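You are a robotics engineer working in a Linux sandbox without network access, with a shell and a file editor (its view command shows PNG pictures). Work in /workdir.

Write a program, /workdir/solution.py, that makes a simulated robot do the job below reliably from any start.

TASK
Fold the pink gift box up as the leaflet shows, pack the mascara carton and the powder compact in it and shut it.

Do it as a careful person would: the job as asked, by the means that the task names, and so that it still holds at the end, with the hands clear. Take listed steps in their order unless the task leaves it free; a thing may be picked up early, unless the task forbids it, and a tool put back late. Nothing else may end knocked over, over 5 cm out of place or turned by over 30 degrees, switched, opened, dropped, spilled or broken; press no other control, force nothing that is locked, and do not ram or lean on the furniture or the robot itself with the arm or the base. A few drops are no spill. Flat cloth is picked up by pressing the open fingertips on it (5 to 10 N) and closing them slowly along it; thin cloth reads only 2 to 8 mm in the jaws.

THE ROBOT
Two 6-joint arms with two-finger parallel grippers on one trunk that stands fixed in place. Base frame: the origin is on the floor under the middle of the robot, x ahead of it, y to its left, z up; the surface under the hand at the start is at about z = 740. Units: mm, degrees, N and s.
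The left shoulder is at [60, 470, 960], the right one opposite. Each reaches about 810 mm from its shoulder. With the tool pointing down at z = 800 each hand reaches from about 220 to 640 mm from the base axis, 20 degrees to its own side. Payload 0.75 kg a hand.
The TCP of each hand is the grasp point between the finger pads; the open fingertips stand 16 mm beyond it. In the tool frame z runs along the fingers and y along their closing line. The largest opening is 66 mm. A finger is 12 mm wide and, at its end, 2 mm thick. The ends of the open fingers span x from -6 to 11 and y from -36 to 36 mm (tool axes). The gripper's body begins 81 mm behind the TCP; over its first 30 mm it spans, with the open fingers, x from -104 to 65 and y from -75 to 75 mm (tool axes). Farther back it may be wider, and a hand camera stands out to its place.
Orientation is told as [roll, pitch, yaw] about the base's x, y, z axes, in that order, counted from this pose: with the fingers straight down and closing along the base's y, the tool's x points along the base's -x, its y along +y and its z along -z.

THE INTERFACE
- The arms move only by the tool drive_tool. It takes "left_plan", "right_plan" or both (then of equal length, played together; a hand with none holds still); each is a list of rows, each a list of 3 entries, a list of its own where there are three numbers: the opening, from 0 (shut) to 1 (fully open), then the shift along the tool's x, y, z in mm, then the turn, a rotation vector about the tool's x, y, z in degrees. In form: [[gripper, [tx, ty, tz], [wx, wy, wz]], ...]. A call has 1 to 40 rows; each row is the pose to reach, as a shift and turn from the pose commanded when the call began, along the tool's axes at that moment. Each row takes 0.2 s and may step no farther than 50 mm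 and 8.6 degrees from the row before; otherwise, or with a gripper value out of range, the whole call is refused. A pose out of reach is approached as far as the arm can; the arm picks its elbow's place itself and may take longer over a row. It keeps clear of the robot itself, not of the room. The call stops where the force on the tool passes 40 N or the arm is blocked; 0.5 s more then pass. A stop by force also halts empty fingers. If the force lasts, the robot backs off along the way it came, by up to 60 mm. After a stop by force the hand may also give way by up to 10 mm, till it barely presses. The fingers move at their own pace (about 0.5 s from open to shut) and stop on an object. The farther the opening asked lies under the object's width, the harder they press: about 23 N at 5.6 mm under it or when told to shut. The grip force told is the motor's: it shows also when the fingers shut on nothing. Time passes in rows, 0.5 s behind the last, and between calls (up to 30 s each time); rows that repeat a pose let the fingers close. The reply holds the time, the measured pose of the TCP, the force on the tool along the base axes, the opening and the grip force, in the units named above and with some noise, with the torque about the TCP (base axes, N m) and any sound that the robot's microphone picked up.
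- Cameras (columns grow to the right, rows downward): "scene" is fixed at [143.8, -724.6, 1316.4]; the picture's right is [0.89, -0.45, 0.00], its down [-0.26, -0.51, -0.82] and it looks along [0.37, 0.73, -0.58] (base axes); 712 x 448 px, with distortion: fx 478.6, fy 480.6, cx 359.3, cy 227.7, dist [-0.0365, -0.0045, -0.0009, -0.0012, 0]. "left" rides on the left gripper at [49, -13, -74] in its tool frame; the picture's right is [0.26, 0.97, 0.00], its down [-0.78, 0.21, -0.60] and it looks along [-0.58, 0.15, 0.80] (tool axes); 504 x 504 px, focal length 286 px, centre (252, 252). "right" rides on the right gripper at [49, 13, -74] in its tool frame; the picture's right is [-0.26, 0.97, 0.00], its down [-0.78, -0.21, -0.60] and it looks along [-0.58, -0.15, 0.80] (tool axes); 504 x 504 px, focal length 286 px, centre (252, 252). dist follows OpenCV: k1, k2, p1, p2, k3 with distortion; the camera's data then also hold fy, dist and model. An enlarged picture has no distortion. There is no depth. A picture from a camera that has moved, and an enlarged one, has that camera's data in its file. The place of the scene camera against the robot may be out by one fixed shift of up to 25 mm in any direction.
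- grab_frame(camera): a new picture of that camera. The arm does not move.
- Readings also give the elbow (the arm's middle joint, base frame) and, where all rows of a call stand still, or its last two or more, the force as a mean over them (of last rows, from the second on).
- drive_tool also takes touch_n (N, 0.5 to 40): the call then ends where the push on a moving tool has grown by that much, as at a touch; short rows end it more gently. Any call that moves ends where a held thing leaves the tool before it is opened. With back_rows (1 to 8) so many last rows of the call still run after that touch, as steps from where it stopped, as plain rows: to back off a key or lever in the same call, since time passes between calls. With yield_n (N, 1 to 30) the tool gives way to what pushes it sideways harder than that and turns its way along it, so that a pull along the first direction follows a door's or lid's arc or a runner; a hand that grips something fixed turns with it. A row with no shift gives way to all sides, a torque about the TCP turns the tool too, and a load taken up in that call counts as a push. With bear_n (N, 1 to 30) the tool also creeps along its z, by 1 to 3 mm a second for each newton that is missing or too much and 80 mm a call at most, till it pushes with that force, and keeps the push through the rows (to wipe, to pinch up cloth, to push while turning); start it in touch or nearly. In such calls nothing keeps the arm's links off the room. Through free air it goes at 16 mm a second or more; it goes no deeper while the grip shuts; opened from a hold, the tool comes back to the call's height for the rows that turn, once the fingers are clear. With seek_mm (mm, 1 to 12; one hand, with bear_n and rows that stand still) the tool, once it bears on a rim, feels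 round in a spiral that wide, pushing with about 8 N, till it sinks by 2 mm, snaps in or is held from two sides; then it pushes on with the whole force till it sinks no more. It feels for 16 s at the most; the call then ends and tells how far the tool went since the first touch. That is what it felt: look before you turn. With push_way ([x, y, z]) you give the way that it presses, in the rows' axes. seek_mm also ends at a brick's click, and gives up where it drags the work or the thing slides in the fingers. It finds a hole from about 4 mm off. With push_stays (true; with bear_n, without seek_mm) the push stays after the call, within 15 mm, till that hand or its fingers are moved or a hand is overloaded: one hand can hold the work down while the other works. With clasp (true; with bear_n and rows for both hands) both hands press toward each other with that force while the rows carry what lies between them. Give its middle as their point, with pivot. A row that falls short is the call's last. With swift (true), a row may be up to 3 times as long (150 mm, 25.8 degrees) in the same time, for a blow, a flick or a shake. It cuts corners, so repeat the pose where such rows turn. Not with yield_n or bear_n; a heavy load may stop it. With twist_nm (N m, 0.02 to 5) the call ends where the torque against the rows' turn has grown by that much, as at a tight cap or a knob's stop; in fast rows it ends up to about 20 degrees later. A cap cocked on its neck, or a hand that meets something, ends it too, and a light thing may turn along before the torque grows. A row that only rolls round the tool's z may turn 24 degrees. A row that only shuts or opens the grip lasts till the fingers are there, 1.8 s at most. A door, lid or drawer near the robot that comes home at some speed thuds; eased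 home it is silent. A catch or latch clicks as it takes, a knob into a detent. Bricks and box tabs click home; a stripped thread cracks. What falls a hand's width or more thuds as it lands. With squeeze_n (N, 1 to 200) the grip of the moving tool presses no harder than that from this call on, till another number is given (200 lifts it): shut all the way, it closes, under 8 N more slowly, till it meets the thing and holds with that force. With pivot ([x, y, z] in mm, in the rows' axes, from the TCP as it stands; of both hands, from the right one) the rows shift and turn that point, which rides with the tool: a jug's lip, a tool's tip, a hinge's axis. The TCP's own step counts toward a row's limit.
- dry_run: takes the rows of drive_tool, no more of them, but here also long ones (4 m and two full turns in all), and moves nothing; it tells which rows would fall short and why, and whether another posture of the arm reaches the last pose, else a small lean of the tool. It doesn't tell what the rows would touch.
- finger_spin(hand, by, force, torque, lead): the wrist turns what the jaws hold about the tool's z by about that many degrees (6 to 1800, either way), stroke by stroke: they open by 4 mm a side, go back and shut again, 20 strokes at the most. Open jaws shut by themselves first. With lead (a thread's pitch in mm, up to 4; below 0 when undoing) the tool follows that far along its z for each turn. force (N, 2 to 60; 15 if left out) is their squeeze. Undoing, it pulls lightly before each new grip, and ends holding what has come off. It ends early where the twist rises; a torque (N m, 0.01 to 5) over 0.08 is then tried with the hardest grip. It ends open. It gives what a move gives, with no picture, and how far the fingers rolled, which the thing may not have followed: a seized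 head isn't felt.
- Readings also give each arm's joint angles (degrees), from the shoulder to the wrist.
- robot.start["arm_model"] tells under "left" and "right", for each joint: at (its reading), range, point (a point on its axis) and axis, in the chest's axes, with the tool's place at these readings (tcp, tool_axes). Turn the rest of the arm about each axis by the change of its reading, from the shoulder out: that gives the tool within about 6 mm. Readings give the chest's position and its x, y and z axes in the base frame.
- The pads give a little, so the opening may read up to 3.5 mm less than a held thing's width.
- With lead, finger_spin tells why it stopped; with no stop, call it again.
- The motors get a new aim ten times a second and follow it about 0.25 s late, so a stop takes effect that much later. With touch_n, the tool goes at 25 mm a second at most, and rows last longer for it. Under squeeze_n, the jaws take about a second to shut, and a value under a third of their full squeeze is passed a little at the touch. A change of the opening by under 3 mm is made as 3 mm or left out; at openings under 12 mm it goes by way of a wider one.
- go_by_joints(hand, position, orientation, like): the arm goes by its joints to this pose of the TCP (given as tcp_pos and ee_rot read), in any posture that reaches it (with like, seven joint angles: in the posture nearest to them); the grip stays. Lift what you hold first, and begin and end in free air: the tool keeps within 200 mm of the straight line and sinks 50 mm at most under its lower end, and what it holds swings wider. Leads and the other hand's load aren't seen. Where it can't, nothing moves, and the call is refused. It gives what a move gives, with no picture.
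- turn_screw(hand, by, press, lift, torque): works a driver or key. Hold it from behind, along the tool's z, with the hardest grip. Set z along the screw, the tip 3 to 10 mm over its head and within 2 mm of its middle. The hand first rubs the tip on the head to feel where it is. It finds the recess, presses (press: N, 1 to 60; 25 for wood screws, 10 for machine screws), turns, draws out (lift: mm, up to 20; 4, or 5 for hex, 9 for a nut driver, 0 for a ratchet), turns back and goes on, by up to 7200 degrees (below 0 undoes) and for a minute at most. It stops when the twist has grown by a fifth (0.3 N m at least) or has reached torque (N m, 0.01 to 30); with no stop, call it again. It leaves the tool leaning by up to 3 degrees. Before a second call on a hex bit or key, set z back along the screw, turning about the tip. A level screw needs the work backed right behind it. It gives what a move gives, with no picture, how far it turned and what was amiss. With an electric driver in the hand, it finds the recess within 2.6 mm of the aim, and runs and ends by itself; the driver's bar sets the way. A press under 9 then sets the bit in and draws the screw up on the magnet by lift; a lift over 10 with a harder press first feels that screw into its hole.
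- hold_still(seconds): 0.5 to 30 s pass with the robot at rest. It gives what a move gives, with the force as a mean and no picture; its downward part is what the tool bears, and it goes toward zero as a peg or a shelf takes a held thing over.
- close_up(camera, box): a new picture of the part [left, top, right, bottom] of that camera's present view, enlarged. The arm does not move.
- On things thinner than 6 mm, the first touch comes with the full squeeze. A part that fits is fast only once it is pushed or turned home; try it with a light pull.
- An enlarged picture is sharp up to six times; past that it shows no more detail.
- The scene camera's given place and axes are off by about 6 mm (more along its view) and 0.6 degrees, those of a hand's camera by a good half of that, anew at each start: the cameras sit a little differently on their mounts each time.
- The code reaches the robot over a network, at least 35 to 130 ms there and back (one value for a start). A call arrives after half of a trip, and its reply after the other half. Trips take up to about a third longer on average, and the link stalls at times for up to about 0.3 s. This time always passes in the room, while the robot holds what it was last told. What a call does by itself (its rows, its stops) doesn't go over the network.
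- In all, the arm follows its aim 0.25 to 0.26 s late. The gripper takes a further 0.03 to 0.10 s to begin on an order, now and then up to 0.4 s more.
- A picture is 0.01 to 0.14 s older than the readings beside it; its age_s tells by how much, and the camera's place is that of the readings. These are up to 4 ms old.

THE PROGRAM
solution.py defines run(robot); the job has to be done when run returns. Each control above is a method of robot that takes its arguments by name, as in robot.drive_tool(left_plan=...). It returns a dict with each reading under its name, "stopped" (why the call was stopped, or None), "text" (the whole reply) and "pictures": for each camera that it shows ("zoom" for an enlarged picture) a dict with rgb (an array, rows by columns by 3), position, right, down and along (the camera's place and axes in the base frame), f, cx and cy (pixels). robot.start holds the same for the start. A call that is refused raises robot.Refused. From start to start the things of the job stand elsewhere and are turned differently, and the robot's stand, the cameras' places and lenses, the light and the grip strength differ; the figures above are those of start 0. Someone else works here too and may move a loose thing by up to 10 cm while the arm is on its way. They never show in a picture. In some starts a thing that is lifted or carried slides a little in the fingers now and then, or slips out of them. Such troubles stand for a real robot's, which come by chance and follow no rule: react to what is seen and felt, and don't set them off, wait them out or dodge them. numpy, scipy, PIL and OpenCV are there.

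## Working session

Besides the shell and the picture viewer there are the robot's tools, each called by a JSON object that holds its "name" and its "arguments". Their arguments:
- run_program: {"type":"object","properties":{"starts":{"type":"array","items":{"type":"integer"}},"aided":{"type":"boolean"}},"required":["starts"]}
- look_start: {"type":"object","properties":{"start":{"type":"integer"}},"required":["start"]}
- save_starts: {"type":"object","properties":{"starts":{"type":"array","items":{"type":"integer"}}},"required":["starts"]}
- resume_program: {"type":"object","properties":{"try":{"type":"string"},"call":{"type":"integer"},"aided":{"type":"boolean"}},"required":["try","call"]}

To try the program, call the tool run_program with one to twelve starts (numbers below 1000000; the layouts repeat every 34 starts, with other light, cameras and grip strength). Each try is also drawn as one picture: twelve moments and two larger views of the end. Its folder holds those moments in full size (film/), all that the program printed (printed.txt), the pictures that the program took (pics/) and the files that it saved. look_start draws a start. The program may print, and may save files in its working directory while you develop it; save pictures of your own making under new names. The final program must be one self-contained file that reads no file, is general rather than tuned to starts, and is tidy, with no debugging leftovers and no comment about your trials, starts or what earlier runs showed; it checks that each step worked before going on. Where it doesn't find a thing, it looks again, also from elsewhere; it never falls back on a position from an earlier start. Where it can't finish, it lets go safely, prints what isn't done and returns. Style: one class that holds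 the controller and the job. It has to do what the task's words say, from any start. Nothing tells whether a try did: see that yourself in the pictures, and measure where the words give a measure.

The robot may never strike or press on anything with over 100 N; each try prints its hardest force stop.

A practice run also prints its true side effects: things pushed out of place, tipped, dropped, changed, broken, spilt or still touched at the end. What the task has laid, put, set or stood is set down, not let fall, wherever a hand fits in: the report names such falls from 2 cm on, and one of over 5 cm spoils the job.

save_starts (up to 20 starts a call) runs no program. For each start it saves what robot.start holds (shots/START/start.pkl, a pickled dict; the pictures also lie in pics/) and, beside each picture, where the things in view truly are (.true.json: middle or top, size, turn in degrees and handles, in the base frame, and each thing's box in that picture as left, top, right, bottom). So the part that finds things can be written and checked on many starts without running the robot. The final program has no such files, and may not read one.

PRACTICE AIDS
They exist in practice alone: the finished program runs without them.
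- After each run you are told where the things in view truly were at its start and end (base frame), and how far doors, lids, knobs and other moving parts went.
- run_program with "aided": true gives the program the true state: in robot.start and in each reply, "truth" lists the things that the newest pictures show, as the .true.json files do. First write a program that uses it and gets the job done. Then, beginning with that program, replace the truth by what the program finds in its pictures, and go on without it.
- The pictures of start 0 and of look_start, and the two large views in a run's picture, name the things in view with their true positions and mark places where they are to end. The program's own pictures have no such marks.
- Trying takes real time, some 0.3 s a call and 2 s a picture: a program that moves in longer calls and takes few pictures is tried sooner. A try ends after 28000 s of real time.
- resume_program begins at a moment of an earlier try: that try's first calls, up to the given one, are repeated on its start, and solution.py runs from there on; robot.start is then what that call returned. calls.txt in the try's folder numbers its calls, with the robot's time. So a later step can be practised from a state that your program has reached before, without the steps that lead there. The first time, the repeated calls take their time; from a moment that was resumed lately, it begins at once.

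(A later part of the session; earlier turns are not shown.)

```bash
cd /workdir; cat src/39_move.py src/50_job.py
```

```text
    # ---------------------------------------------------------------- laying the work out

    def clear_place(self, place, reach):
        """The place, or one nearer to the robot, that leaves so much room on the far side of the box."""
        zone, inland = border(rectangle(-reach, 0, -140, 240)), distance_to(~self.table) > 15
        for back in range(0, 60, 3):
            box = on_table(place[0] - back, place[1], 180)
            if not ((self.clearance < 4) & inland)[cells(carry(box, zone))].any():
                break
        return box

    def lies_at(self, goal, slack=1.0):
        change = inverse(goal) @ self.box
        return (np.abs([*change[:2, 3], heading(change)]) < slack * np.array([4.5, 8, 2.5])).all()

    def route(self, goal):
        """Close poses from the blank's place to the goal; where something is in the way, it backs off first."""
        edge = np.concatenate([carry(folded(name, self.angles), border(PANELS[name].shape)) for name in PANELS])

        def between(first, last):
            distance = np.linalg.norm(carry(last, MIDDLE) - carry(first, MIDDLE))
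            count = int(max(distance / 6, abs(heading(inverse(first) @ last)) / 1.5)) + 1
            return [blend(first, last, k / count, MIDDLE) for k in range(1, count + 1)]

        def room(poses):
            return min(self.clearance[cells(carry(box, edge))].min() for box in poses)
        wanted, options = min(12, room([self.box, goal]) - 2), []
        for back in sorted(((x, y) for x in range(0, -200, -10) for y in range(0, 90, 15)), key=np.linalg.norm):
            stops = [self.box, pose((*back, 0)) @ self.box, pose((*back, 0)) @ goal, goal]
            poses = [self.box] + [box for first, last in zip(stops, stops[1:]) for box in between(first, last)]
            options.append((room(poses[::2]), poses))
            if options[-1][0] >= wanted:
                break
        return max(options, key=lambda option: option[0])[1]

    def can_press(self, hand, points):
        """Whether the hand, leaning toward its own side, can press on the blank at each of the points."""
        wrists = points + (0, SIDE[hand] * 105, 0)
        reach = np.linalg.norm((wrists - self.arms[hand].chain.points[0])[..., :2], axis=-1)
        room = (self.clearance[cells(points)] > 55) & ((self.clearance[cells(wrists)] > 25) | (hand == "left"))
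        return room & (reach < 570) & (points[..., 0] > PLATFORM_EDGE + 115) & self.table[cells(points - 20 * X)]

    def plan_drag(self, goal):
        """Spots for the hands to press on, and the part of the way to the goal that they can take the blank."""
        spots = np.array([(u, v, 0) for u in (0, -55, 55) for v in (-155, -95, -40, 30, 95, 160, 215)]
                         + [(u, v, 0) for u in (-108, 108) for v in (-95, -30, 30, 95)], float)
        if self.angles["far side"] > AJAR:
            spots = spots[spots[:, 0] == 0]
        if self.angles["front wall"] + self.angles["wall top"] > AJAR:
            spots = spots[spots[:, 1] > -66]
        poses = [box for box in self.route(goal) if abs(heading(inverse(self.box) @ box)) < 46]
        tracks = np.array([carry(box, spots) for box in poses])
        left, right = (self.can_press(hand, tracks) for hand in HANDS)
        apart = tracks[:, :, None, 1] - tracks[:, None, :, 1] > 125
        runs = np.cumprod(left[:, :, None] & right[:, None, :] & apart, axis=0).sum(0)
        oddness = (np.abs(np.linalg.norm(spots[:, None] - spots, axis=2) - 310)
                   + np.add.outer(*[np.abs(spots[:, 0]) + np.abs(spots[:, 1] - 53) / 4] * 2))
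        first, second = np.unravel_index(np.argmax(runs - oddness / 200), runs.shape)
        if abs(heading(inverse(self.box) @ goal)) > 1.8 and runs[first, second] >= min(len(poses), 8):
            return {"left": spots[first], "right": spots[second]}, poses[:runs[first, second]]
        poses = self.route(pose(carry(goal, MIDDLE) - carry(self.box, MIDDLE)) @ self.box)
        tracks = np.array([carry(box, spots) for box in poses])
        runs = np.array([np.cumprod(self.can_press(hand, tracks), axis=0).sum(0) for hand in HANDS])
        hand, spot = np.unravel_index(np.argmax(runs - np.linalg.norm(spots - MIDDLE, axis=1) / 60), runs.shape)
        if runs[hand, spot] < 2:
            raise self.Stuck("the flat box can't be slid to where both hands reach it")
        return {HANDS[hand]: spots[spot]}, poses[:runs[hand, spot]]

    def drag(self, goal):
        """Presses on the blank and slides it toward the goal; it takes both hands to turn it."""
        spots, poses = self.plan_drag(goal)
        tracks = {hand: np.array([carry(box, spot) for box in poses]) for hand, spot in spots.items()}
        steps = {hand: np.diff(track, axis=0) for hand, track in tracks.items()}
        longest = np.max([np.linalg.norm(step, axis=1, keepdims=True) for step in steps.values()], axis=0) + 0.01
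        paths = {}
        for hand in HANDS:
            if hand not in spots:
                self.withdraw(hand)
        for hand, track in sorted(tracks.items(), reverse=True):
            self.press(hand, track[0, :2], (-90 * SIDE[hand], -26, 0), 0.0, 10, on_table(0, 0, 0))
            shares = steps[hand] / longest
            downs = np.maximum(5, 13 * np.linalg.norm(shares, axis=1))
            paths[hand] = [(pose(point - track[0]) @ self.arms[hand].aim, 0.0, down * (0.5 * share - Z))
                           for point, share, down in zip(track[1:], shares, downs)]
        starts = {hand: self.error(hand) for hand in paths}
        self.play(paths)
        self.settle(starts, (1, 1, 0))
        self.play({hand: [(self.arms[hand].aim, 0.0, 0 * Z)] + self.path(hand, [pose(10 * Z) @ self.arms[hand].aim], 4)
                   for hand in paths})
        self.box = poses[-1]
        self.withdraw("left")
        self.look("right")

    def take_front(self):
        """Takes the tray by its double front wall."""
        self.go("left", self.put((0, -63.2, 26), (0, 0, 0)), 34.0, confirm=True)
        self.grip("left", 0.0, squeeze_n=200)
        if not 4 < self.width("left") < 13:
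            raise self.Halted("the hand didn't get hold of the front wall")

    def slide(self, goal):
        """Slides the tray to the goal by its front wall."""
        self.withdraw("right")
        self.take_front()
        self.move("left", pose(Z) @ goal @ inverse(self.box) @ self.arms["left"].aim, step=8)
        self.box = goal
        self.grip("left", 34.0)
        self.withdraw("left")
        self.look("right")

    def bring(self, goal):
        self.station, move = goal, self.slide if self.angles["front wall"] > 80 else self.drag
        self.insist("the box isn't in its place", lambda: self.lies_at(goal), lambda attempt: move(goal), 14)

    # ---------------------------------------------------------------- handling the two things

    def grasps(self, name, frame, headings, leans):
        """The stances that can take the thing where it lies in the frame, those with most room around them first."""
        thing, found = THINGS[name], []
        others = [covered(place, THINGS[other].outline) for other, place in self.things.items() if other != name]
        gaps = distance_to(np.any(others, axis=0))
        for stance in ((facing, lean, 0) for facing in headings for lean in leans):
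            tool = self.put((0, 0, 3), stance, frame=frame)
            joints = self.reaches("left", tool)
            if joints is None or self.reaches("left", pose(105 * Z) @ tool) is None:
                continue
            body = carry(tool, BODY)
            room = self.clearance[cells(body - 0.3 * np.outer(body[:, 2] - TABLE, X))].min()
            fingers = carry(tool, [TIP + (0, side * (thing.width / 2 + 10), 0) for side in (1, -1)])
            cost = (max(0, 30 - room) + 4 * max(0, PLATFORM_EDGE + 60 - body[:, 0].min()) + 0.6 * abs(stance[1])
                    + 5 * max(0, 16 - gaps[cells(fingers)].min()) + 0.05 * abs(joints[5]))
            found.append((cost, stance))
        return [stance for _, stance in sorted(found)]

    def transfer(self, name, goal, level, headings, attempt):
        """Takes a thing with the left hand and sets it down on the goal, which is so high above the table."""
        thing, hand = THINGS[name], "left"
        self.find_thing(name)
        frame = self.things[name]
        choices = [(stance, back[0]) for stance in self.grasps(name, frame, range(0, 360, 30 if thing.round else 180), (0, -12, 12, -22, 22))
                   if (back := self.grasps(name, goal, headings, stance[1:2]))]
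        if not choices:
            raise self.Stuck(f"the {name} is out of reach")
        stance, last = choices[attempt // 2 % len(choices)]
        opening = min(OPEN, thing.width + (10 if self.in_box(frame) else 24))
        self.go(hand, self.put((0, 0, 70), stance, frame=frame), OPEN, 90)
        seen, score = self.spot_thing(name, self.shoot(hand))
        change = inverse(frame) @ seen
        twist = 0 if thing.round else wrapped(2 * heading(change)) / 2
        print("near", name, score, change[:2, 3], twist, stance, last)
        if score < 0.3 or np.linalg.norm(change[:2, 3]) > 15 or abs(twist) > 15:
            return
        frame = self.things[name] = slid(frame, (*change[:2, 3], twist))
        low = 3.5 + 0.1 * abs(stance[1])
        self.move(hand, *[self.put((0, 0, z + BOARD * self.in_box(frame)), stance, frame=frame) for z in (55, low)], step=10, opening=opening)
        if np.linalg.norm(self.error(hand)) > 7:
            raise self.Halted("the hand didn't get down to it")
        self.grip(hand, 0.0, squeeze_n=8)
        self.grip(hand, 0.0)
        if self.width(hand) < 12:
            raise self.Halted("the fingers shut on nothing")
        self.carrying, source = True, self.arms[hand].aim
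        try:
            self.set_down(self.put((0, 0, level + low - 0.5), last, frame=goal))
            self.things[name] = goal
        except self.Halted as reason:
            print(f"the {name} wasn't set down: {reason}")
            self.grip(hand, 0.0)
            if self.width(hand) > 12:
                self.set_down(source)
        self.carrying = False
        self.grip(hand, OPEN, squeeze_n=200)
        self.find_thing(name)

    def set_down(self, target):
        self.go("left", pose(9 * Z) @ target, 0.0, 72 if self.angles["front wall"] > AJAR else 32)
        self.move("left", target, step=2)
        self.carrying = False
        self.grip("left", min(OPEN, self.width("left") + 10))
        self.move("left", pose(75 * Z) @ target, step=12)

    def clear_the_way(self, goal):
        """Sets a thing aside if it lies where the box will be slid or folded."""
        needed = covered(on_table(*FRONT_AT, 180), rectangle(-110, 110, -220, 300))
        for box in self.route(goal)[::3] + [on_table(*SIDES_AT, 180)]:
            needed |= covered(box, OUTLINE)
        gaps = distance_to(needed)
        for name, thing in THINGS.items():
            def aside(attempt):
                others = [covered(self.things[other], THINGS[other].outline) for other in THINGS if other != name]
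                reach = np.linalg.norm((MAP - self.arms["left"].chain.points[0])[..., :2], axis=-1)
                free = ((gaps > 14) & (distance_to(np.any(others, axis=0)) > 22) & (self.clearance > 10)
                        & (distance_to(~self.table) > 10) & (MAP[..., 0] > PLATFORM_EDGE + 100))
                wish = np.linalg.norm(MAP - self.things[name][:3, 3], axis=-1) + 3 * np.maximum(reach, 540)
                place, _ = best_match(free - wish / 50000, lambda points: inside(1.1 * thing.outline, points),
                                      [0] if thing.round else range(0, 180, 15))
                self.transfer(name, place, 0.0, range(0, 360, 30 if thing.round else 180), attempt)
            self.insist(f"the {name} is in the way", lambda: gaps[covered(self.things[name], thing.outline)].min() > 7, aside, 6)

    def pack(self, name):
        thing = THINGS[name]

        def packed():
            corners = carry(inverse(self.box) @ self.things[name], border(thing.outline))
            return (np.abs(corners[:, :2] - (0, 2)) < (70, 53)).all()

        def once(attempt):
            goal = self.box @ pose((*thing.spot, 0))
            self.transfer(name, goal, BOARD, (thing.heading, thing.heading + 180), attempt)
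        self.insist(f"the {name} isn't packed", packed, once, 6)

    # ---------------------------------------------------------------- the job

    def lay_out(self):
        for hand in HANDS:
            self.anchor(hand)
        self.map_table(self.survey())
        self.mark('mapped')
        goal = self.clear_place(SIDES_AT, 176)
        self.clear_the_way(goal)
        self.bring(goal)
        self.survey()

    def fold_sides(self):
        self.bring(self.clear_place(SIDES_AT, 176))
        self.fold_up("far side", (-136.4, 50), IN_FRONT, 80, 150)
        self.bring(self.clear_place(SIDES_AT, 126))
        self.fold_up("near side", (136.4, 50), IN_FRONT, 80, 152)

    def fold_ears(self):
        self.bring(self.clear_place(FRONT_AT, 150))
        for side in ("far", "near"):
            self.fold_ear("right", f"{side} back ear", lambda: self.hold("left", *IN_FRONT), 75, 161)
        self.withdraw("left")
        for side in ("far", "near"):
            self.fold_ear("left", f"{side} front ear", lambda: self.hold("right", *BEHIND), 75, 154)

    def fold_front(self):
        self.insist("the front wall isn't up", lambda: self.angles["front wall"] > 35, self.raise_front, len(LIFT_PUSHES), FRONT)
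        self.mark('wall')
        self.clicks = 0
        self.insist("the inner wall's tabs aren't in their slots", lambda: self.angles["front wall"] > 80, self.roll_front, 4, FRONT)
        self.mark('rolled')
        self.seat_tabs()

    def fold_lid_flaps(self):
        self.bring(self.clear_place(WINGS_AT, 158))
        for side in ("far", "near"):
            self.fold_ear("right", f"{side} back ear", lambda: self.press_front(18), 75, 154)
        self.mark('refolded')
        for side, sign in (("far", -1), ("near", 1)):
            self.fold_up(f"{side} wing", (sign * 123.3, 198), ON_LID, 90, 160, (0, -25, 0))
        self.mark('wings')
        self.fold_up("flap", (0, 290), ON_LID, 52, 108, (0, 0, 25))

    def pack_both(self):
        self.withdraw("right")
        for name in THINGS:
            self.pack(name)

    def shut(self):
        self.bring(self.clear_place(LID_AT, 110))
        panels = ("back wall", "lid", "flap")
        self.insist("the lid isn't raised", lambda: self.angles["back wall"] > 28, self.raise_lid, 3, panels)
        self.mark('raised')
        self.insist("the lid isn't shut", lambda: self.angles["back wall"] + self.angles["lid"] > 174, self.close_lid, 4, panels)
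        self.withdraw("left")

    STEPS = (lay_out, fold_sides, fold_ears, fold_front, fold_lid_flaps, pack_both, shut)
```

```bash
cd /workdir; cat src/40_fold.py
```

```text
    # ---------------------------------------------------------------- folding single panels

    def finger_at(self, hand, stance, finger):
        """Where in the box frame the place is that `put` would have set on its point."""
        return carry(inverse(self.box) @ self.tool(hand) @ inverse(self.put((0, 0, 0), stance, finger)) @ self.box,
                     (0, 0, 0))

    def upright(self, hand, outward, tilt):
        """The stance, and the finger, that sets the inner face of an open finger against an edge facing outward."""
        facing = np.degrees(np.arctan2(outward[1], outward[0]))
        toward_shoulder = inverse(self.box)[:2, :2] @ (-1, SIDE[hand])
        sign = 1 if np.linalg.det([toward_shoulder, outward[:2]]) > 0 else -1
        if abs(outward[0]) > 0.7:
            sign = -sign
        return (facing - 90 * sign, 0, sign * tilt), sign * OPEN / 2

    def lift(self, hand, hinge, spot, angle, force):
        """Raises a flat panel by the friction of a finger that pushes against its free edge, so that it stays ajar."""
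        outward = PANELS[hinge].outward
        edge, inward = np.array([*spot, 0]), -self.way(*outward)
        stance, finger = self.upright(hand, outward, 5)

        def at(point):
            return self.put(point, stance, finger)
        above = at(edge + 5 * outward + 7 * Z)
        self.go(hand, above, OPEN)
        for down in (5, 8, 11):
            rows = self.path(hand, [above, at(edge + 5 * outward)], 3)
            self.play({hand: rows + [(rows[-1][0], OPEN, -down * Z)]})
            table = self.finger_at(hand, stance, finger)[2] * Z
            self.play({hand: [(at(edge + away * outward + table), OPEN, share * inward - down * Z)
                              for away, share in ((4, 1), (2, 2), (0, 3), (-1, 4), (-1, 5))]})
            if self.finger_at(hand, stance, finger)[2] < table[2] + 1.3:
                break
        shift = table + np.clip((self.finger_at(hand, stance, finger) - edge) @ outward, -5, 1) * outward
        self.note("edge", down, table[2], self.finger_at(hand, stance, finger) - edge)
        rows = [(at(edge + shift), OPEN, share * force * inward - down * Z) for share in (0.75, 1, 1)]
        for share in np.linspace(0, 1, 36):
            fold = folded(hinge, {**self.angles, hinge: angle * np.interp(share, (0.1, 0.35, 1), (0, 0.1, 1))})
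            push = -force * self.way(*unit(outward + fold[:3, :3] @ outward)) - down * ramp(share, 0.25, 0) * Z
            rows.append((at(carry(fold, edge) + shift), OPEN, push))
        self.play({hand: rows}, ease=0.15)
        self.note("top", self.finger_at(hand, stance, finger) - carry(fold, edge) - shift)
        self.wait(3)
        self.move(hand, at(carry(fold, edge + 9 * outward)), at(edge + 10 * outward + 45 * Z), step=6)
        self.report(hand, 'lifted')
        self.angles[hinge] = 20.0

    def push_over(self, hand, hinge, spot, angle, lean):
        """Hooks a finger behind a panel that stands ajar, bends it to the angle and lets the crease take a set.

        The finger passes over a panel that lies flat."""
        outward = PANELS[hinge].outward
        edge, first = np.array([*spot, 0]), min(self.angles[hinge], 45)
        stance, finger = self.upright(hand, outward, 10)
        rows = []
        for raised in np.linspace(first, angle, int((angle - first) / 5) + 2):
            fold = folded(hinge, {**self.angles, hinge: raised})
            along = fold[:3, :3] @ outward
            below = unit(-Z - 0.25 * outward) if raised < 76 else -along
            tip = carry(fold, edge) + 11 * below
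            tip = tip + max(0, 6.5 - tip[2]) * Z
            leaning = stance + np.interp(raised, (25, 80), (0, 1)) * np.array(lean)
            rows.append((self.put(tip, leaning, finger), OPEN, -np.interp(raised, (30, 60), (6, 0)) * self.way(*along)))
        self.go(hand, pose(self.way(*(8 * outward))) @ rows[0][0], OPEN, 30 if first < 30 else 75)
        self.move(hand, rows[0][0], step=3)
        self.play({hand: rows})
        self.settle({hand: 0})
        self.report(hand, 'over')
        self.wait(5)
        self.move(hand, *[row[0] for row in rows[:len(rows) // 3:-3]], step=12)
        self.angles[hinge] = SET * angle
        self.angles.update({name: SPLAY for name, panel in PANELS.items() if panel.parent == hinge})

    def fold_up(self, hinge, spot, hold, least, angle, lean=(0, 0, 0)):
        """Folds a panel up from the table with the right hand, till it stays at the least angle or more."""
        def once(attempt):
            self.hold("left", *hold)
            again = self.angles[hinge] > least - 20
            if self.angles[hinge] < AJAR:
                self.lift("right", hinge, spot, 36, LIFT_PUSHES[attempt])
            self.push_over("right", hinge, spot, angle + 6 * again, lean)
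            self.look("right", *panels)
        panels = [name for name, panel in PANELS.items() if hinge in (name, panel.parent)]
        self.insist(f"the {hinge} isn't folded up", lambda: self.angles[hinge] >= least, once, len(LIFT_PUSHES), panels)

    def fold_ear(self, hand, name, hold, least, angle):
        """Bends an ear in from outside, till it stays at the least angle or more.

        The push begins low down and with a finger's flat inner face, so that the side wall doesn't give way."""
        sign, end = np.sign(PANELS[name].shape[0])
        outer = -sign * SIDE[hand]

        def row(turned, astride):
            opening = float(np.interp(turned, (0, 70), (OPEN, 28))) * astride
            stance = (90 * SIDE[hand], -23, outer * np.interp(turned, (40, 90), (7, 0)))
            spot = (sign * np.interp(turned, (60, 120), (93, 104)), end * np.interp(turned, (-30, 30), (96, 110)))
            return self.against(name, {name: turned}, spot, stance, opening, outer * opening / 2), opening, 0 * Z

        def once(attempt):
            hold()
            first, last = self.angles[name] - 16, angle + 5 * attempt
            rows = [row(turned, first < 15) for turned in np.linspace(first, last, int((last - first) / 5))]
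            self.go(hand, *rows[0][:2])
            self.play({hand: rows})
            self.report(hand, 'over')
            self.wait(5)
            self.play({hand: [row(turned, first < 15) for turned in np.linspace(last, 65, 10)]})
            self.angles[name] = SET * angle
            self.look(hand, name, PANELS[name].parent)
        self.insist(f"the {name} isn't folded in", lambda: self.angles[name] >= least, once, 4, [name])

    # ---------------------------------------------------------------- the front wall

    def hook(self, along, height, tilt):
        return self.put((0, along, height), (0, 0, -tilt), -25)

    def raise_front(self, attempt):
        """Gets a finger under the inner wall's edge, and raises the front wall so that it stays slanting."""
        hand = "left"
        self.hold("right", *BEHIND)
        if self.angles["wall top"] + self.angles["front wall"] < AJAR:
            self.lift(hand, "wall top", (0, -181.4), 55, LIFT_PUSHES[attempt])
        arc = [self.hook(-66.6 - radius * np.cos(np.radians(wall)), 1.5 + radius * np.sin(np.radians(wall)), 38)
               for wall, radius in np.linspace((3, 106), (100, 88), 21)]
        self.go(hand, self.hook(-188, 7, 38), 50.0, 30)
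        self.move(hand, *arc, step=6)
        self.report(hand, 'wall up')
        self.wait(4)
        self.move(hand, *arc[:7:-2], self.hook(-190, 70, 38), step=15)
        self.angles["front wall"] = 48.0
        self.look(hand, "front wall", "wall top")

    def square_sides(self):
        """Nudges both side walls upright, so that the front ears lie low enough for the wall to roll over them."""
        for name, sign in (("far side", -1), ("near side", 1)):
            arc = [self.against(name, {name: angle}, (sign * 120, -30), (90, -23, 0), 50.0, -sign * 25)
                   for angle in range(66, 100, 4)]
            self.go("left", arc[0], 50.0)
            self.move("left", *arc, arc[-1], arc[-1], *arc[::-2], step=4)
            self.angles[name] = 89.0
            self.report("left", 'square')

    def roll_front(self, attempt):
        """Rolls the inner wall over the front ears, and pinches and presses it till its tabs are in their slots."""
        hand = "left"

        def row(wall, curl, tilt, opening=None):
            top = np.interp(curl, (0, 57, 88, 114, 142), (0, 40, 71, 92, 96))
            angles = {**self.angles, "front wall": wall, "wall top": top, "inner wall": curl - top}
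            tip = carry(folded("inner wall", angles), (0, -121.6 - np.interp(curl, (60, 160), (40, 53)), 0))
            if opening is None:
                opening = float(np.clip((tip[1] + 69) / np.cos(np.radians(tilt)), 14, OPEN))
            return self.put(tip, (0, 0, -tilt), opening / 2), opening, 0 * Z

        def pinch(tilt, height=24):
            return self.put((0, -68.1 + self.width(hand) / 2, height), (0, 0, -tilt))
        self.hold("right", *BEHIND)
        self.square_sides()
        curl = self.angles["wall top"] + self.angles["inner wall"]
        if curl < 70:
            rows = [row(wall, np.interp(wall, (50, 88), (curl, 35)), np.interp(wall, (40, 88), (45, 30)), 14)
                    for wall in np.linspace(35, 88, 13)]
        else:
            rows = [(self.put(carry(folded("front wall", {"front wall": wall}), (0, -106, 0)), (0, 0, -25), -OPEN / 2),
                     OPEN, 0 * Z) for wall in np.linspace(30, 89, 13)]
        self.go(hand, pose(self.way(0, -20, 0)) @ rows[0][0], rows[0][1], 110)
        self.move(hand, rows[0][0], step=10)
        self.play({hand: rows + [row(89, curl, 25) for curl in range(40 if curl < 70 else 88, 107, 6)]})
        self.report(hand, 'over')
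        self.play({hand: [row(89, curl, np.interp(curl, (106, 160), (25, 0))) for curl in range(110, 161, 5)]})
        self.report(hand, 'down')
        self.play({hand: [(pinch(0), 0.0, 0 * Z)] * 5})
        self.report(hand, 'pinch')
        for tilt in (8, -6, 6, -6, 8, -8):
            if self.width(hand) < 11:
                break
            self.move(hand, pinch(tilt), step=3)
            self.report(hand, 'rock')
        self.move(hand, pinch(-3), step=3)
        self.report(hand, 'back')
        self.play({hand: [(pinch(-3, height), 0.0, -down * Z) for height, down in np.linspace((24, 5), (10, 18), 10)]},
                  squeeze_n=10)
        self.report(hand, 'slid')
        self.wait(3)
        self.play({hand: [(pinch(0, 14), 0.0, 0 * Z)] * 2})
        self.grip(hand, 34.0, squeeze_n=200)
        self.report(hand, 'open')
        self.angles.update({"front wall": 89.5, "wall top": 80.0, "inner wall": 100.0})
        self.look(hand, "front wall")
        if self.angles["front wall"] < 80:
            self.angles.update({"front wall": 50.0, "wall top": 42.0, "inner wall": 62.0})
            self.look(hand, *FRONT)

    def press_front(self, force):
        """Presses on top of the double front wall, unless the left hand does so already."""
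        if not self.arms["left"].push.any():
            top = self.put((0, -57, 59), (90, -15, 0))
            self.go("left", pose(6 * Z) @ top, 0.0)
            self.play({"left": [(top, 0.0, -down * Z) for down in np.linspace(0, force, 8)]})

    def seat_tabs(self):
        self.withdraw("right")
        self.press_front(24)
        self.report("left", 'top')
        self.wait(4)
        self.leave("left")

    # ---------------------------------------------------------------- the lid

    def behind_lid(self, wall, along):
        return self.against("lid", {"back wall": wall}, (0, 121.5 + along), (0, 0, 45), 14.0, -7.0, length=12)

    def raise_lid(self, attempt):
        """Takes the flap and raises the back wall by it, then pushes it upright, so that the lid stays slanting."""
        hand = "right"

        def at(wall):
            flap = np.interp(wall, (25, 58), (self.angles["flap"], 50))
            point = carry(folded("flap", {"back wall": wall, "lid": 0, "flap": flap}), (0, 263, BOARD / 2))
            return self.put(point, (0, 0, 90 - wall - flap))
        self.bring(self.station)
        self.take_front()
        self.go(hand, pose(-40 * at(0)[:3, 2]) @ at(0), 30.0)
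        self.angles.update({"back wall": 41.0, "lid": 0.0})
        self.move(hand, at(0), step=8)
        self.grip(hand, 0.0)
        self.move(hand, *[at(wall) for wall in np.linspace(0, 58, 20)[1:]], step=12)
        self.wait(3)
        self.move(hand, *[at(wall) for wall in np.linspace(58, 34, 6)[1:]], step=15)
        self.grip(hand, 34.0)
        self.move(hand, pose(-45 * at(34)[:3, 2]) @ at(34), step=12)
        self.report(hand, 'let go')
        arc = [self.behind_lid(wall, 100) for wall in np.linspace(12, 93, 24)]
        self.move(hand, self.put((0, 305, 150), (0, 0, 30)), self.put((0, 295, 45), (0, 0, 40)), opening=14.0)
        self.move(hand, *arc, step=15)
        self.report(hand, 'upright')
        self.wait(4)
        self.move(hand, *arc[:4:-2], step=18)
        self.report(hand, 'let go')
        self.move(hand, self.put((0, 300, 70), (0, 0, 45)))
        self.grip("left", 34.0)
        self.look("left", "back wall", "lid")

    def close_lid(self, attempt):
        """Bends the lid over with one hand, and tucks the flap in with the other."""
        pusher, tucker = "right", "left"

        def on_lid(lid):
            tip = carry(folded("lid", {"back wall": 90, "lid": lid}), (0, 161.5, 0))
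            tilt = np.interp(lid, (55, 75), (45, 35))
            opening = float(np.clip((70 - tip[1]) / np.cos(np.radians(tilt)), 14, OPEN))
            return self.put(tip, (0, 0, tilt), -opening / 2), opening, 0 * Z

        def on_flap(lid, flap, gap=0.0):
            angles = {"back wall": 90, "lid": lid, "flap": flap}
            return self.against("flap", angles, (0, 269), (90, -48, 0), 0.0, gap=gap), 0.0, 0 * Z

        self.go(tucker, self.put((0, -80, 48), (90, -48, 0)), 0.0, 90)
        self.move(tucker, self.put((0, -71, 48), (90, -48, 0)), step=4)
        behind = [self.behind_lid(wall, np.interp(wall, (45, 88), (100, 40))) for wall in np.linspace(25, 90, 19)]
        self.go(pusher, self.put((0, 300, 70), (0, 0, 45)), 14.0, 30)
        self.move(pusher, *behind, step=12)
        self.report(pusher, 'upright')
        self.play({pusher: [on_lid(lid) for lid in np.linspace(min(self.angles["lid"] + 4, 50), 58, 15)]})
        self.report(pusher, 'over')
        if self.error(pusher)[2] > 7.5 + 2 * attempt:
            self.move(pusher, *behind[::-2], step=12)
            raise self.Halted("the wings don't go in")
        flap = self.angles["flap"]
        self.move(tucker, self.put((0, -115, 70), (90, -48, 0)), self.put((0, -110, 135), (90, -48, 0)), on_flap(58, flap, 14)[0], step=12)
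        self.play({tucker: [on_flap(58, angle) for angle in np.linspace(flap - 15, 108, 16)]})
        self.report(tucker, 'flap in')
        lids = np.linspace(60, 74, 8)
        self.play({tucker: [on_flap(lid, 108) for lid in lids], pusher: [on_lid(lid) for lid in lids]})
        self.report(tucker, 'tucked')
        self.move(tucker, pose(self.way(0, -25, 15)) @ self.arms[tucker].aim, self.put((0, -75, 115), (90, -30, 0)), self.put((0, -40, 105), (90, -20, 0)), step=8)
        self.play({tucker: [(self.put((0, -42, z), (90, -20, 0)), 0.0, -down * Z) for z, down in np.linspace((98, 0), (62, 4), 10)]})
        self.report(tucker, 'home')
        self.wait(5)
        self.move(pusher, pose(self.way(0, 30, 40)) @ self.arms[pusher].aim, self.put((0, 190, 220), (0, 0, 35)), step=15)
        self.withdraw(pusher)
        self.move(tucker, pose(30 * Z) @ self.arms[tucker].aim, step=5)
        self.move(tucker, self.put((0, -150, 130), (90, -20, 0)), step=15)
        self.angles.update({"back wall": 88.0, "lid": 92.0, "flap": 86.0})
        self.wait(5)
        self.look("left", "lid", "back wall")
```

```bash
cd /workdir; cat dev/harness.py dev/plan.py dev/p5.py dev/ed.py dev/tx.py dev/clear.py; ls runs | tail -8
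```

```text
"""Practice only: joins src/*.py, and adds checkpoints and logging."""
import glob,pickle,os,sys,json,time,traceback
from copy import deepcopy
def source(): return ''.join(open(f).read() for f in sorted(glob.glob('/workdir/src/*.py')))
exec(compile(source(),'job','exec'),globals())
np.set_printoptions(precision=1,suppress=True,linewidth=200)
T0=time.time()
def log(*a,**k): print(*a,**k,file=open('log.txt','a'))
SH=lambda k:''.join(w[0] for w in k.split()) if ' ' in k else k
def rename(k): return k[14:].replace('lid ','').replace('right','near').replace('left','far')
class Counted:
    def __init__(s,robot,n=0): s._r=robot; s.n=n; s.start=robot.start; s.Refused=robot.Refused; s.truth={}; s.note(robot.start)
    def note(s,r):
        for t in r.get('truth') or []: s.truth[t['name']]=dict(t,n=s.n)
    def __getattr__(s,a):
        def f(**kw):
            s.n+=1; r=getattr(s._r,a)(**kw); s.note(r)
            open('text.txt','a').write(f"#{s.n} {a} {r.get('text')}\n")
            if r.get('stopped'): log('STOP',s.n,r['stopped'])
            if r.get('heard'): log('SOUND',s.n,r['heard'])
            return r
        return f
_print=print
def print(*a,**k):
    (_print if 'file' in k else log if os.path.basename(os.getcwd())!='dev' else _print)(*a,**k)
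class Dev(GiftBoxJob):
    true_angles=False; off=np.eye(4)
    def mark(s,name):
        print('== mark',name,'call',s.robot.n,'t',s.reply['t'],'real %.0f'%(time.time()-T0))
        d={k:v for k,v in s.__dict__.items() if k!='robot'}; d['_n']=s.robot.n; d['_truth']=s.robot.truth
        pickle.dump(d,open(f'mark_{name}.pkl','wb'))
    @classmethod
    def resume(cls,robot,path):
        d=pickle.load(open(path,'rb')); s=cls.__new__(cls); s.robot=Counted(robot,d.pop('_n')); s.robot.truth=d.pop('_truth'); s.__dict__.update(d); return s
    @classmethod
    def rejoin(cls,robot,path,n):
        s=cls.resume(robot,path); s.robot.n=n; s.reply=robot.start; s.robot.note(robot.start)
        for h in HANDS: s.adopt(h); s.arms[h].opening=s.width(h); s.arms[h].watching=False
        for c in CAMERAS: s.robot.grab_frame(camera=c)
        s.box=s.off@s.true_box(); s.angles.update(s.now(n)); return s
    def true_box(s):
        t=s.robot.truth['pink gift box']; return on_table(*t['centre'][:2],t['yaw'])
    def calibrate(s,pictures):
        ok=super().calibrate(pictures); s.dump('cal',pictures=pictures)
        if s.robot.truth:
            s.off=pose(s.box[:3,3]-s.true_box()[:3,3]); print('off',s.off[:2,3],'%.1f'%heading(inverse(s.true_box())@s.box),[s.arms[h].offsets for h in HANDS])
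        return ok
    def dump(s,kind,**d):
        pickle.dump(dict(d,truth=deepcopy(s.robot.truth),off=s.off,warmth=s.warmth,mounts={h:s.arms[h].mount for h in HANDS},n=s.robot.n),open(f'{kind}_{s.robot.n:04d}.pkl','wb'))
    def now(s,since):
        return {rename(k):t['now'] for k,t in s.robot.truth.items() if 'now' in t and t['n']>=since and k.startswith('pink')}
    def truth(s,cam='scene'):
        if not s.robot.truth: return ''
        if cam: s.robot.grab_frame(camera=cam)
        b=s.robot.truth['pink gift box']; old=s.__dict__.setdefault('_old',{}); new={k:v for k,v in s.now(s.robot.n-2).items() if abs(v-old.get(k,0))>0.9}; old.update(new)
        d=inverse(s.box)@s.off@s.true_box()
        return ' '.join('%s=%.0f'%(SH(k),v) for k,v in sorted(new.items()))+' box %.0f,%.0f,%.0f d=%.0f,%.0f,%.1f %s'%(*b['centre'][:2],b['yaw']%360,*d[:2,3],heading(d),'tilt %s'%b['tilt'] if b.get('tilt') else '')
    def see(s,pictures,panels=(),**k):
        n=s.robot.n-len(pictures)+1; prior=(s.box.copy(),dict(s.angles)); q=super().see(pictures,panels,**k)
        if sys._getframe(1).f_code.co_name=='confirm':
            d=inverse(prior[0])@s.box; s.dump('conf',pictures=pictures,prior=prior,panels=())
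            if q>0.05 or np.linalg.norm(d[:2,3])>6 or abs(heading(d))>2.5: print(s.robot.n,'confirm %.2f'%q,d[:2,3],'%.1f'%heading(d))
            return q
        txt=s.truth(); s.dump('see',pictures=pictures,panels=panels,prior=prior,since=n,est=(s.box.copy(),dict(s.angles)))
        print(s.robot.n,'see',pictures[0]['camera'][0],' '.join('%s~%.0f'%(SH(k),s.angles[k]) for k in panels),'q%.2f'%q if q>0.03 else '','|',txt)
        if s.robot.truth and s.true_angles:
            s.angles.update(s.now(n)); d=inverse(s.box)@s.off@s.true_box()
            if np.linalg.norm(d[:2,3])>4.5 or abs(heading(d))>2: s.box=s.off@s.true_box(); print('  (true box taken)')
        return q
    def learn(s,hand):
        a=s.arms[hand]; print(json.dumps([s.robot.n,hand,a.joints.tolist(),s.read_joints(hand).tolist(),a.sliding.tolist(),s.lead(a,a.joints).tolist()]),file=open('lag.txt','a')); super().learn(hand)
    def spot_thing(s,name,p):
        f,sc=super().spot_thing(name,p); t=s.robot.truth.get(name); s.dump('thing',pictures=[p],name=name,box=s.box,table=s.table)
        if t: print(s.robot.n,name[:7],p['camera'][0],'score %.2f'%sc,f[:2,3].round(),'d',(f-s.off)[:2,3]-t['centre'][:2],'%.0f'%(wrapped(2*(heading(f)-t['yaw']-90))/2),'z',t['centre'][2],'tilt',t.get('tilt'))
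        return f,sc
    def note(s,*a): print('   ',*[np.round(x,1) if not isinstance(x,str) else x for x in a])
    def say(s,hand,txt='',part=TIP,end='\n'):
        f=lambda v:','.join('%.0f'%x for x in v)
        print(s.robot.n,hand[0],txt,'tip',f(carry(inverse(s.box)@s.tool(hand),part)),'err',f(s.box[:3,:3].T@s.error(hand,part)),'F',f(s.box[:3,:3].T@s.reply[hand+'_contact_force']),'w %.0f'%s.reply[hand+'_width'],end=end)
    def report(s,hand,txt):
        s.say(hand,txt,end=' | '); print(s.truth())
    def plan_drag(s,goal):
        sp,ps=super().plan_drag(goal); f=lambda b:'%.0f,%.0f,%.0f'%(*b[:2,3],heading(b)%360)
        print('drag',{h[0]:tuple(int(x) for x in v[:2]) for h,v in sp.items()},f(s.box),'>',f(ps[-1])); return sp,ps
    def steps(s,first=0,last=99):
        try:
            for k,st in enumerate(s.STEPS):
                if first<=k<=last: getattr(s,st.__name__)(); s.mark(st.__name__)
            _print('DONE',s.reply['t'],{SH(k):round(v) for k,v in s.now(0).items()})
        except Exception as e: print(traceback.format_exc()[-900:]); _print('FAILED',repr(e))
"""Offline: plays the job's rows on an ideal robot and reports reach and clearances."""
import sys; sys.path.insert(0,'/workdir/dev')
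from harness import *
import clear
class Ideal(Dev):
    def __init__(s,start=31,box=(410,0,180)):
        st=pickle.load(open(f'/workdir/shots/{start}/start.pkl','rb'))
        class R:
            start=st; n=0; truth={}
            def __getattr__(r,a): return lambda **k: st
        GiftBoxJob.__init__(s,R())
        s.box=on_table(*box); s.worst={}; s.rows=0
        for h in HANDS:
            a=s.arms[h]; a.joints=s.joints_for(h,s.rest(h),a.chain.at)[0]; a.aim=s.rest(h); a.adrift=False
    def low(s,k,v,info=''):
        if v<s.worst.get(k,(1e9,))[0]: s.worst[k]=(v,info)
    def play(s,paths,*a,**o):
        for k in range(max(len(p) for p in paths.values())):
            s.rows+=1
            for h,p in paths.items():
                t,w,f=p[min(k,len(p)-1)]; a=s.arms[h]
                q,miss=s.joints_for(h,t,a.joints); s.low('jstep',15-np.abs(q-a.joints).max(),h[0]); a.joints,a.aim,a.opening,a.push=q,t,w,np.array(f)
                _,P,_=forward(a.chain,q)
                s.low('reach',598-np.linalg.norm(P[4]-P[1])-miss,h[0]); r=np.minimum(q-a.chain.range[:,0],a.chain.range[:,1]-q); s.low('range',r.min(),h[0]+str(r.argmin()+1)); s.low('j5',abs(q[4]),h[0])
            if k%2: continue
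            C={h:clear.cloud(h,s.arms[h].aim,s.arms[h].opening) for h in HANDS}
            d,p=clear.gap(C['left'],C['right']); s.low('hands',d,np.round(carry(inverse(s.box),p)))
            for h in paths:
                c=C[h]; s.low('platform',np.linalg.norm(np.c_[np.maximum(c[:,0]-170,0),np.maximum(c[:,2]-833,0)],axis=1).min(),h[0]+str(np.round(carry(inverse(s.box)@s.arms[h].aim,TIP)).astype(int))+str(q.round()))
                if s.clearance is not None:
                    z=c[:,2]-TABLE; m=((z<70)&(c[:,1]<0))|((z<250)&(c[:,0]>520))
                    if m.any(): r=s.clearance[cells(c[m]-np.outer(0.33*z[m]*(c[m,0]>520),X))]; s.low('obst',r.min(),h[0]+str(np.round(c[m][r.argmin()]).astype(int)))
    LIM=dict(jstep=0,reach=12,range=8,j5=12,hands=30,platform=45,obst=20)
    def report(s,hand,txt):
        t=' '.join(f'{k}={v[0]:.0f}{v[1]}' for k,v in s.worst.items() if v[0]<s.LIM[k]); s.worst={}
        if t or txt.startswith('=='): print(txt,t)
    def say(s,*a,**k): pass
    def note(s,*a): pass
    def mark(s,n): s.report(None,f'== {n} {s.rows}')
    def shoot(s,c): return None
    def see(s,p,panels=(),**k): s.report(None,'see '+' '.join(panels)); return 0
    def learn(s,h): pass
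    def find_thing(s,n,p=()): s.report(None,n)
    def spot_thing(s,n,p): return s.things[n],1
    def width(s,h): return 36 if any(np.linalg.norm((f-s.arms[h].aim)[:2,3])<30 for f in s.things.values()) else 8
    def error(s,h,part=TIP): return np.zeros(3)
    def tool(s,h): return s.arms[h].aim
    def wait(s,t): s.rows+=5*t
    def anchor(s,h): pass
    def settle(s,*a): pass
def mapped(run):
    import c3
    j,shots=c3.load(run); j.box,j.arms,j.warmth=pickle.load(open(f'/workdir/runs/{run}/cal2.pkl','rb')); j.dump=lambda *a,**k:0
    for p in shots: p['opening']=66
    from c1 import truth
    T=truth(int(run.split('start')[1])); j.find_thing=lambda n,p:j.things.update({n:on_table(*T[n]['centre'][:2],T[n]['yaw']+90)})
    j.map_table([j.posed(p) for p in shots[3:15]])
    i=Ideal(int(run.split('start')[1]))
    for k in('box','table','obstacles','clearance','things'): setattr(i,k,getattr(j,k))
    return i
from plan import *
j=mapped(sys.argv[1]); j.survey=lambda:0; j.map_table=lambda p:0; t0=time.time()
j.steps(0,int(sys.argv[2])); print(time.time()-t0,{k:v[:2,3] for k,v in j.things.items()})
def sub(f,a,b):
    f='/workdir/'+f; s=open(f).read(); assert s.count(a)>=1,(f,a); open(f,'w').write(s.replace(a,b))
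def between(f,a,b,new):
    f='/workdir/'+f; s=open(f).read(); i=s.index(a); j=s.index(b,i) if b else len(s); open(f,'w').write(s[:i]+new+s[j:])
import sys,re
f,a,b=sys.argv[1],int(sys.argv[2]),int(sys.argv[3]); hands=sys.argv[4] if len(sys.argv)>4 else 'lr'
T=open(f'/workdir/runs/{f}/text.txt').read()
for m in re.finditer(r'#(\d+) (\w+) (.*?)(?=\n#\d+ |\Z)',T,re.S):
    if a<=int(m[1])<=b and m[2]!='grab_frame':
        g=lambda k:(re.search(k+r': *(\[.*?\]|[-\d.]+)',m[3]) or [0,''])[1].replace(' ','')
        print(m[1],m[2][:5],g(r'\bt'),*[f"{h[0]} {g(h+'_tcp_pos')} F{g(h+'_contact_force')} w{g(h+'_width')}" for h in('left','right') if h[0] in hands])
"""Offline clearance model of the hands."""
import numpy as np
from scipy.spatial import cKDTree
def slab(lo,hi,d=6):
    g=[np.linspace(a,b,max(2,int((b-a)/d)+1)) for a,b in zip(lo,hi)]
    P=np.stack(np.meshgrid(*g,indexing='ij'),-1).reshape(-1,3)
    return P[((P==lo)|(P==hi)).any(1)]
def finger(w,sg):
    P=[]
    for z in np.arange(16,-66,-3.):
        t=16-z; x0,x1=-1.8-0.3*t,8.5+0.23*t
        o=np.interp(z,[-65,-60,-34,-14,16],[27,27,21,13,1.5]); i=0.07*t
        for x in np.linspace(x0,x1,5):
            for y in np.linspace(i,max(o,i+1),3): P.append((x,sg*(w/2+y),z))
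    return np.array(P)
def body(hand):
    sg=-1 if hand=='left' else 1
    P=[slab((-30,-75,-100),(30,75,-68)),slab((-104,-24,-135),(-55,24,-85)),slab((-60,-15,-135),(-30,15,-100)),slab((30,sg*13-20,-100),(65,sg*13+20,-62)),slab((-35,-35,-215),(35,35,-100),10)]
    return np.vstack(P)
BODY={h:body(h) for h in('left','right')}
def cloud(hand,T,w,fingers=True):
    P=np.vstack([BODY[hand],finger(w,1),finger(w,-1)]) if fingers else BODY[hand]
    return P@T[:3,:3].T+T[:3,3]
def gap(A,B):
    d,i=cKDTree(B).query(A); k=d.argmin(); return d[k],A[k]
047_start23
047_start26
047_start31
048_start23
049_start12
049_start22
049_start26
049_start31
```

```bash
cd /workdir; grep -n "ON_LID" -r src_old049; grep -n "def fold_lid_flaps" -A14 src_old049/50_job.py; sed -n '/== mark refolded/,/== mark fold_lid_flaps/p' runs/049_start22/log.txt | cut -c1-170; cd dev; time python3 p5.py 038_start22 9
```

```text
src_old049/06_panels.py:50:ON_LID = ((0, 146), (90, -24, 0), 58.0, 25)
src_old049/50_job.py:42:            self.fold_up(f"{side} wing", (sign * 123.3, 198), ON_LID, 85, (160, 165), (0, -25, 0))
src_old049/50_job.py:44:        self.fold_up("flap", (0, 290), ON_LID, 52, (108, 114), (0, 0, 25))
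36:    def fold_lid_flaps(self):
37-        self.slide(self.clear_place(WINGS_AT, 158))
38-        for side in ("far", "near"):
39-            self.fold_ear("right", f"{side} back ear", lambda: self.press_front(18), 75, 154)
40-        self.mark('refolded')
41-        for side, sign in (("far", -1), ("near", 1)):
42-            self.fold_up(f"{side} wing", (sign * 123.3, 198), ON_LID, 85, (160, 165), (0, -25, 0))
43-        self.mark('wings')
44-        self.fold_up("flap", (0, 290), ON_LID, 52, (108, 114), (0, 0, 25))
45-
46-    def pack_both(self):
47-        self.withdraw("right")
48-        for name in THINGS:
49-            self.pack(name)
50-
== mark refolded call 325 t 621.6 real 676
    edge 5 0.8 [-0.3 -0.3  3.2]
    top [ 9.1 -6.2 -2.5]
338 see r fw~12 | fw=12 box 389,87,179 d=-0,-2,-0.8 
343 r over tip -11,201,19 err 1,1,-1 F -2,-1,3 w 66 | fw=166 box 389,87,179 d=-0,-2,-0.8 
350 see r fw~100 | fw=98 box 389,87,179 d=0,-1,-0.2 
STOP 355 stopped in row 5 (left hand): the force on the tool passed its limit at 40 N (the readings are from after the stop); the commanded pose is now the measured one
the near wing isn't folded up: stopped in row 5 (left hand): the force on the tool passed its limit at 40 N (the readings are from after the stop); the commanded pose is 
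365 see r  | fw=79 box 391,88,179 d=-0,0,0.4 
    edge 5 1.3 [-0.7  1.5  1.4]
    top [ 0.8  1.7 -1.4]
378 see r nw~18 | nw=13 box 391,88,179 d=-1,-2,0.4 
383 r over tip 11,200,21 err -0,-1,1 F 2,-2,4 w 66 | nw=162 box 390,88,179 d=-0,-2,0.4 
390 see r nw~185 | nw=96 box 390,88,179 d=0,-1,0.4 
== mark wings call 390 t 743.9 real 818
    edge 5 0.3 [ 2.4 -4.8  1.1]
    top [ 3.  -8.2  0.8]
404 see r flap~36 | flap=1 box 388,92,179 d=-7,-5,0.2 
  (true box taken)
    edge 5 0.3 [0.6 0.  0.6]
    top [ 0.4 -0.6  0.5]
414 see r flap~24 | flap=16 box 388,92,179 d=-2,-2,0.4 
419 r over tip -1,209,53 err -1,1,-0 F -2,3,-2 w 66 | flap=103 box 388,92,179 d=-2,-2,0.4 
426 see r flap~63 | flap=59 box 388,92,179 d=-0,-0,0.4 
== mark fold_lid_flaps call 426 t 803.3 real 895
== mapped 0 
drag {'l': (-55, -95), 'r': (-55, 160)} 247,44,187 > 388,-80,180
see  obst=8r[ 419 -389  806]
== lay_out 130 
lifted obst=16r[ 579 -115  822]
over hands=28[-33. -39. 104.] obst=16r[ 584 -115  841]
see far side far front ear far back ear hands=27[-33. -39. 104.]
drag {'r': (0, 30)} 388,-80,180 > 400,-80,180
lifted platform=38r[109  50   3][ 58.  31. 109.  -7.  38. 153.]
over hands=28[  7. -39. 104.] platform=35r[106  50  25][ 60.  27. 111. -14.  38. 161.]
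see near side near front ear near back ear hands=28[  7. -39. 104.]
== fold_sides 651 
drag {'r': (0, 30)} 400,-80,180 > 388,-40,180
over platform=41r[89 65 16][ 53.  26. 121.  37.  13. 109.]
over platform=41l[ 89 -65  16][ 59.  34. 104.  17.  19. 136.]
== fold_ears 1283 
== wall 1482 
down hands=26[-33.  19. 104.]
slid hands=30[-33.  16. 104.]
== rolled 1669 
== fold_front 1759 
== refolded 1836 
lifted hands=1[-33. 171. 101.]
over range=8r2 hands=3[-33. 168. 107.]
see far wing hands=11[-33. 165. 113.]
lifted hands=1[ 63. 136.  93.] platform=39r[ 95 198   3][ 59.  33. 105.  -7.  40. 154.]
over hands=2[ 75. 136.  93.] platform=35r[ 94 198  24][ 61.  29. 107. -14.  40. 161.]
see near wing jstep=-0r hands=14[  7. 165. 113.]
== wings 2213 
lifted hands=17[-33. 165. 113.]
over hands=16[ -6. 171. 101.]
see flap hands=16[ -6. 171. 101.]
== fold_lid_flaps 2380 
near mascara carton 1 [0. 0.] 0.0 (0, 0, 0) (0, 0, 0)
near powder compact 1 [0. 0.] 0 (30, -12, 0) (270, -12, 0)
== pack_both 2537 
the lid isn't raised: the hand didn't get hold of the front wall
the lid isn't raised: the hand didn't get hold of the front wall
the lid isn't raised: the hand didn't get hold of the front wall
Traceback (most recent call last):
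  File "/workdir/dev/harness.py", line 88, in steps
    if first<=k<=last: getattr(s,st.__name__)(); s.mark(st.__name__)
                       ~~~~~~~~~~~~~~~~~~~~~~^^
  File "job", line 1567, in shut
  File "job", line 999, in insist
harness.GiftBoxJob.Stuck: the lid isn't raised

FAILED Stuck("the lid isn't raised")
15.365426540374756 {'mascara carton': array([388.,  57.]), 'powder compact': array([388., 106.])}
real	0m16.532s
user	0m15.980s
sys	0m0.220s
```

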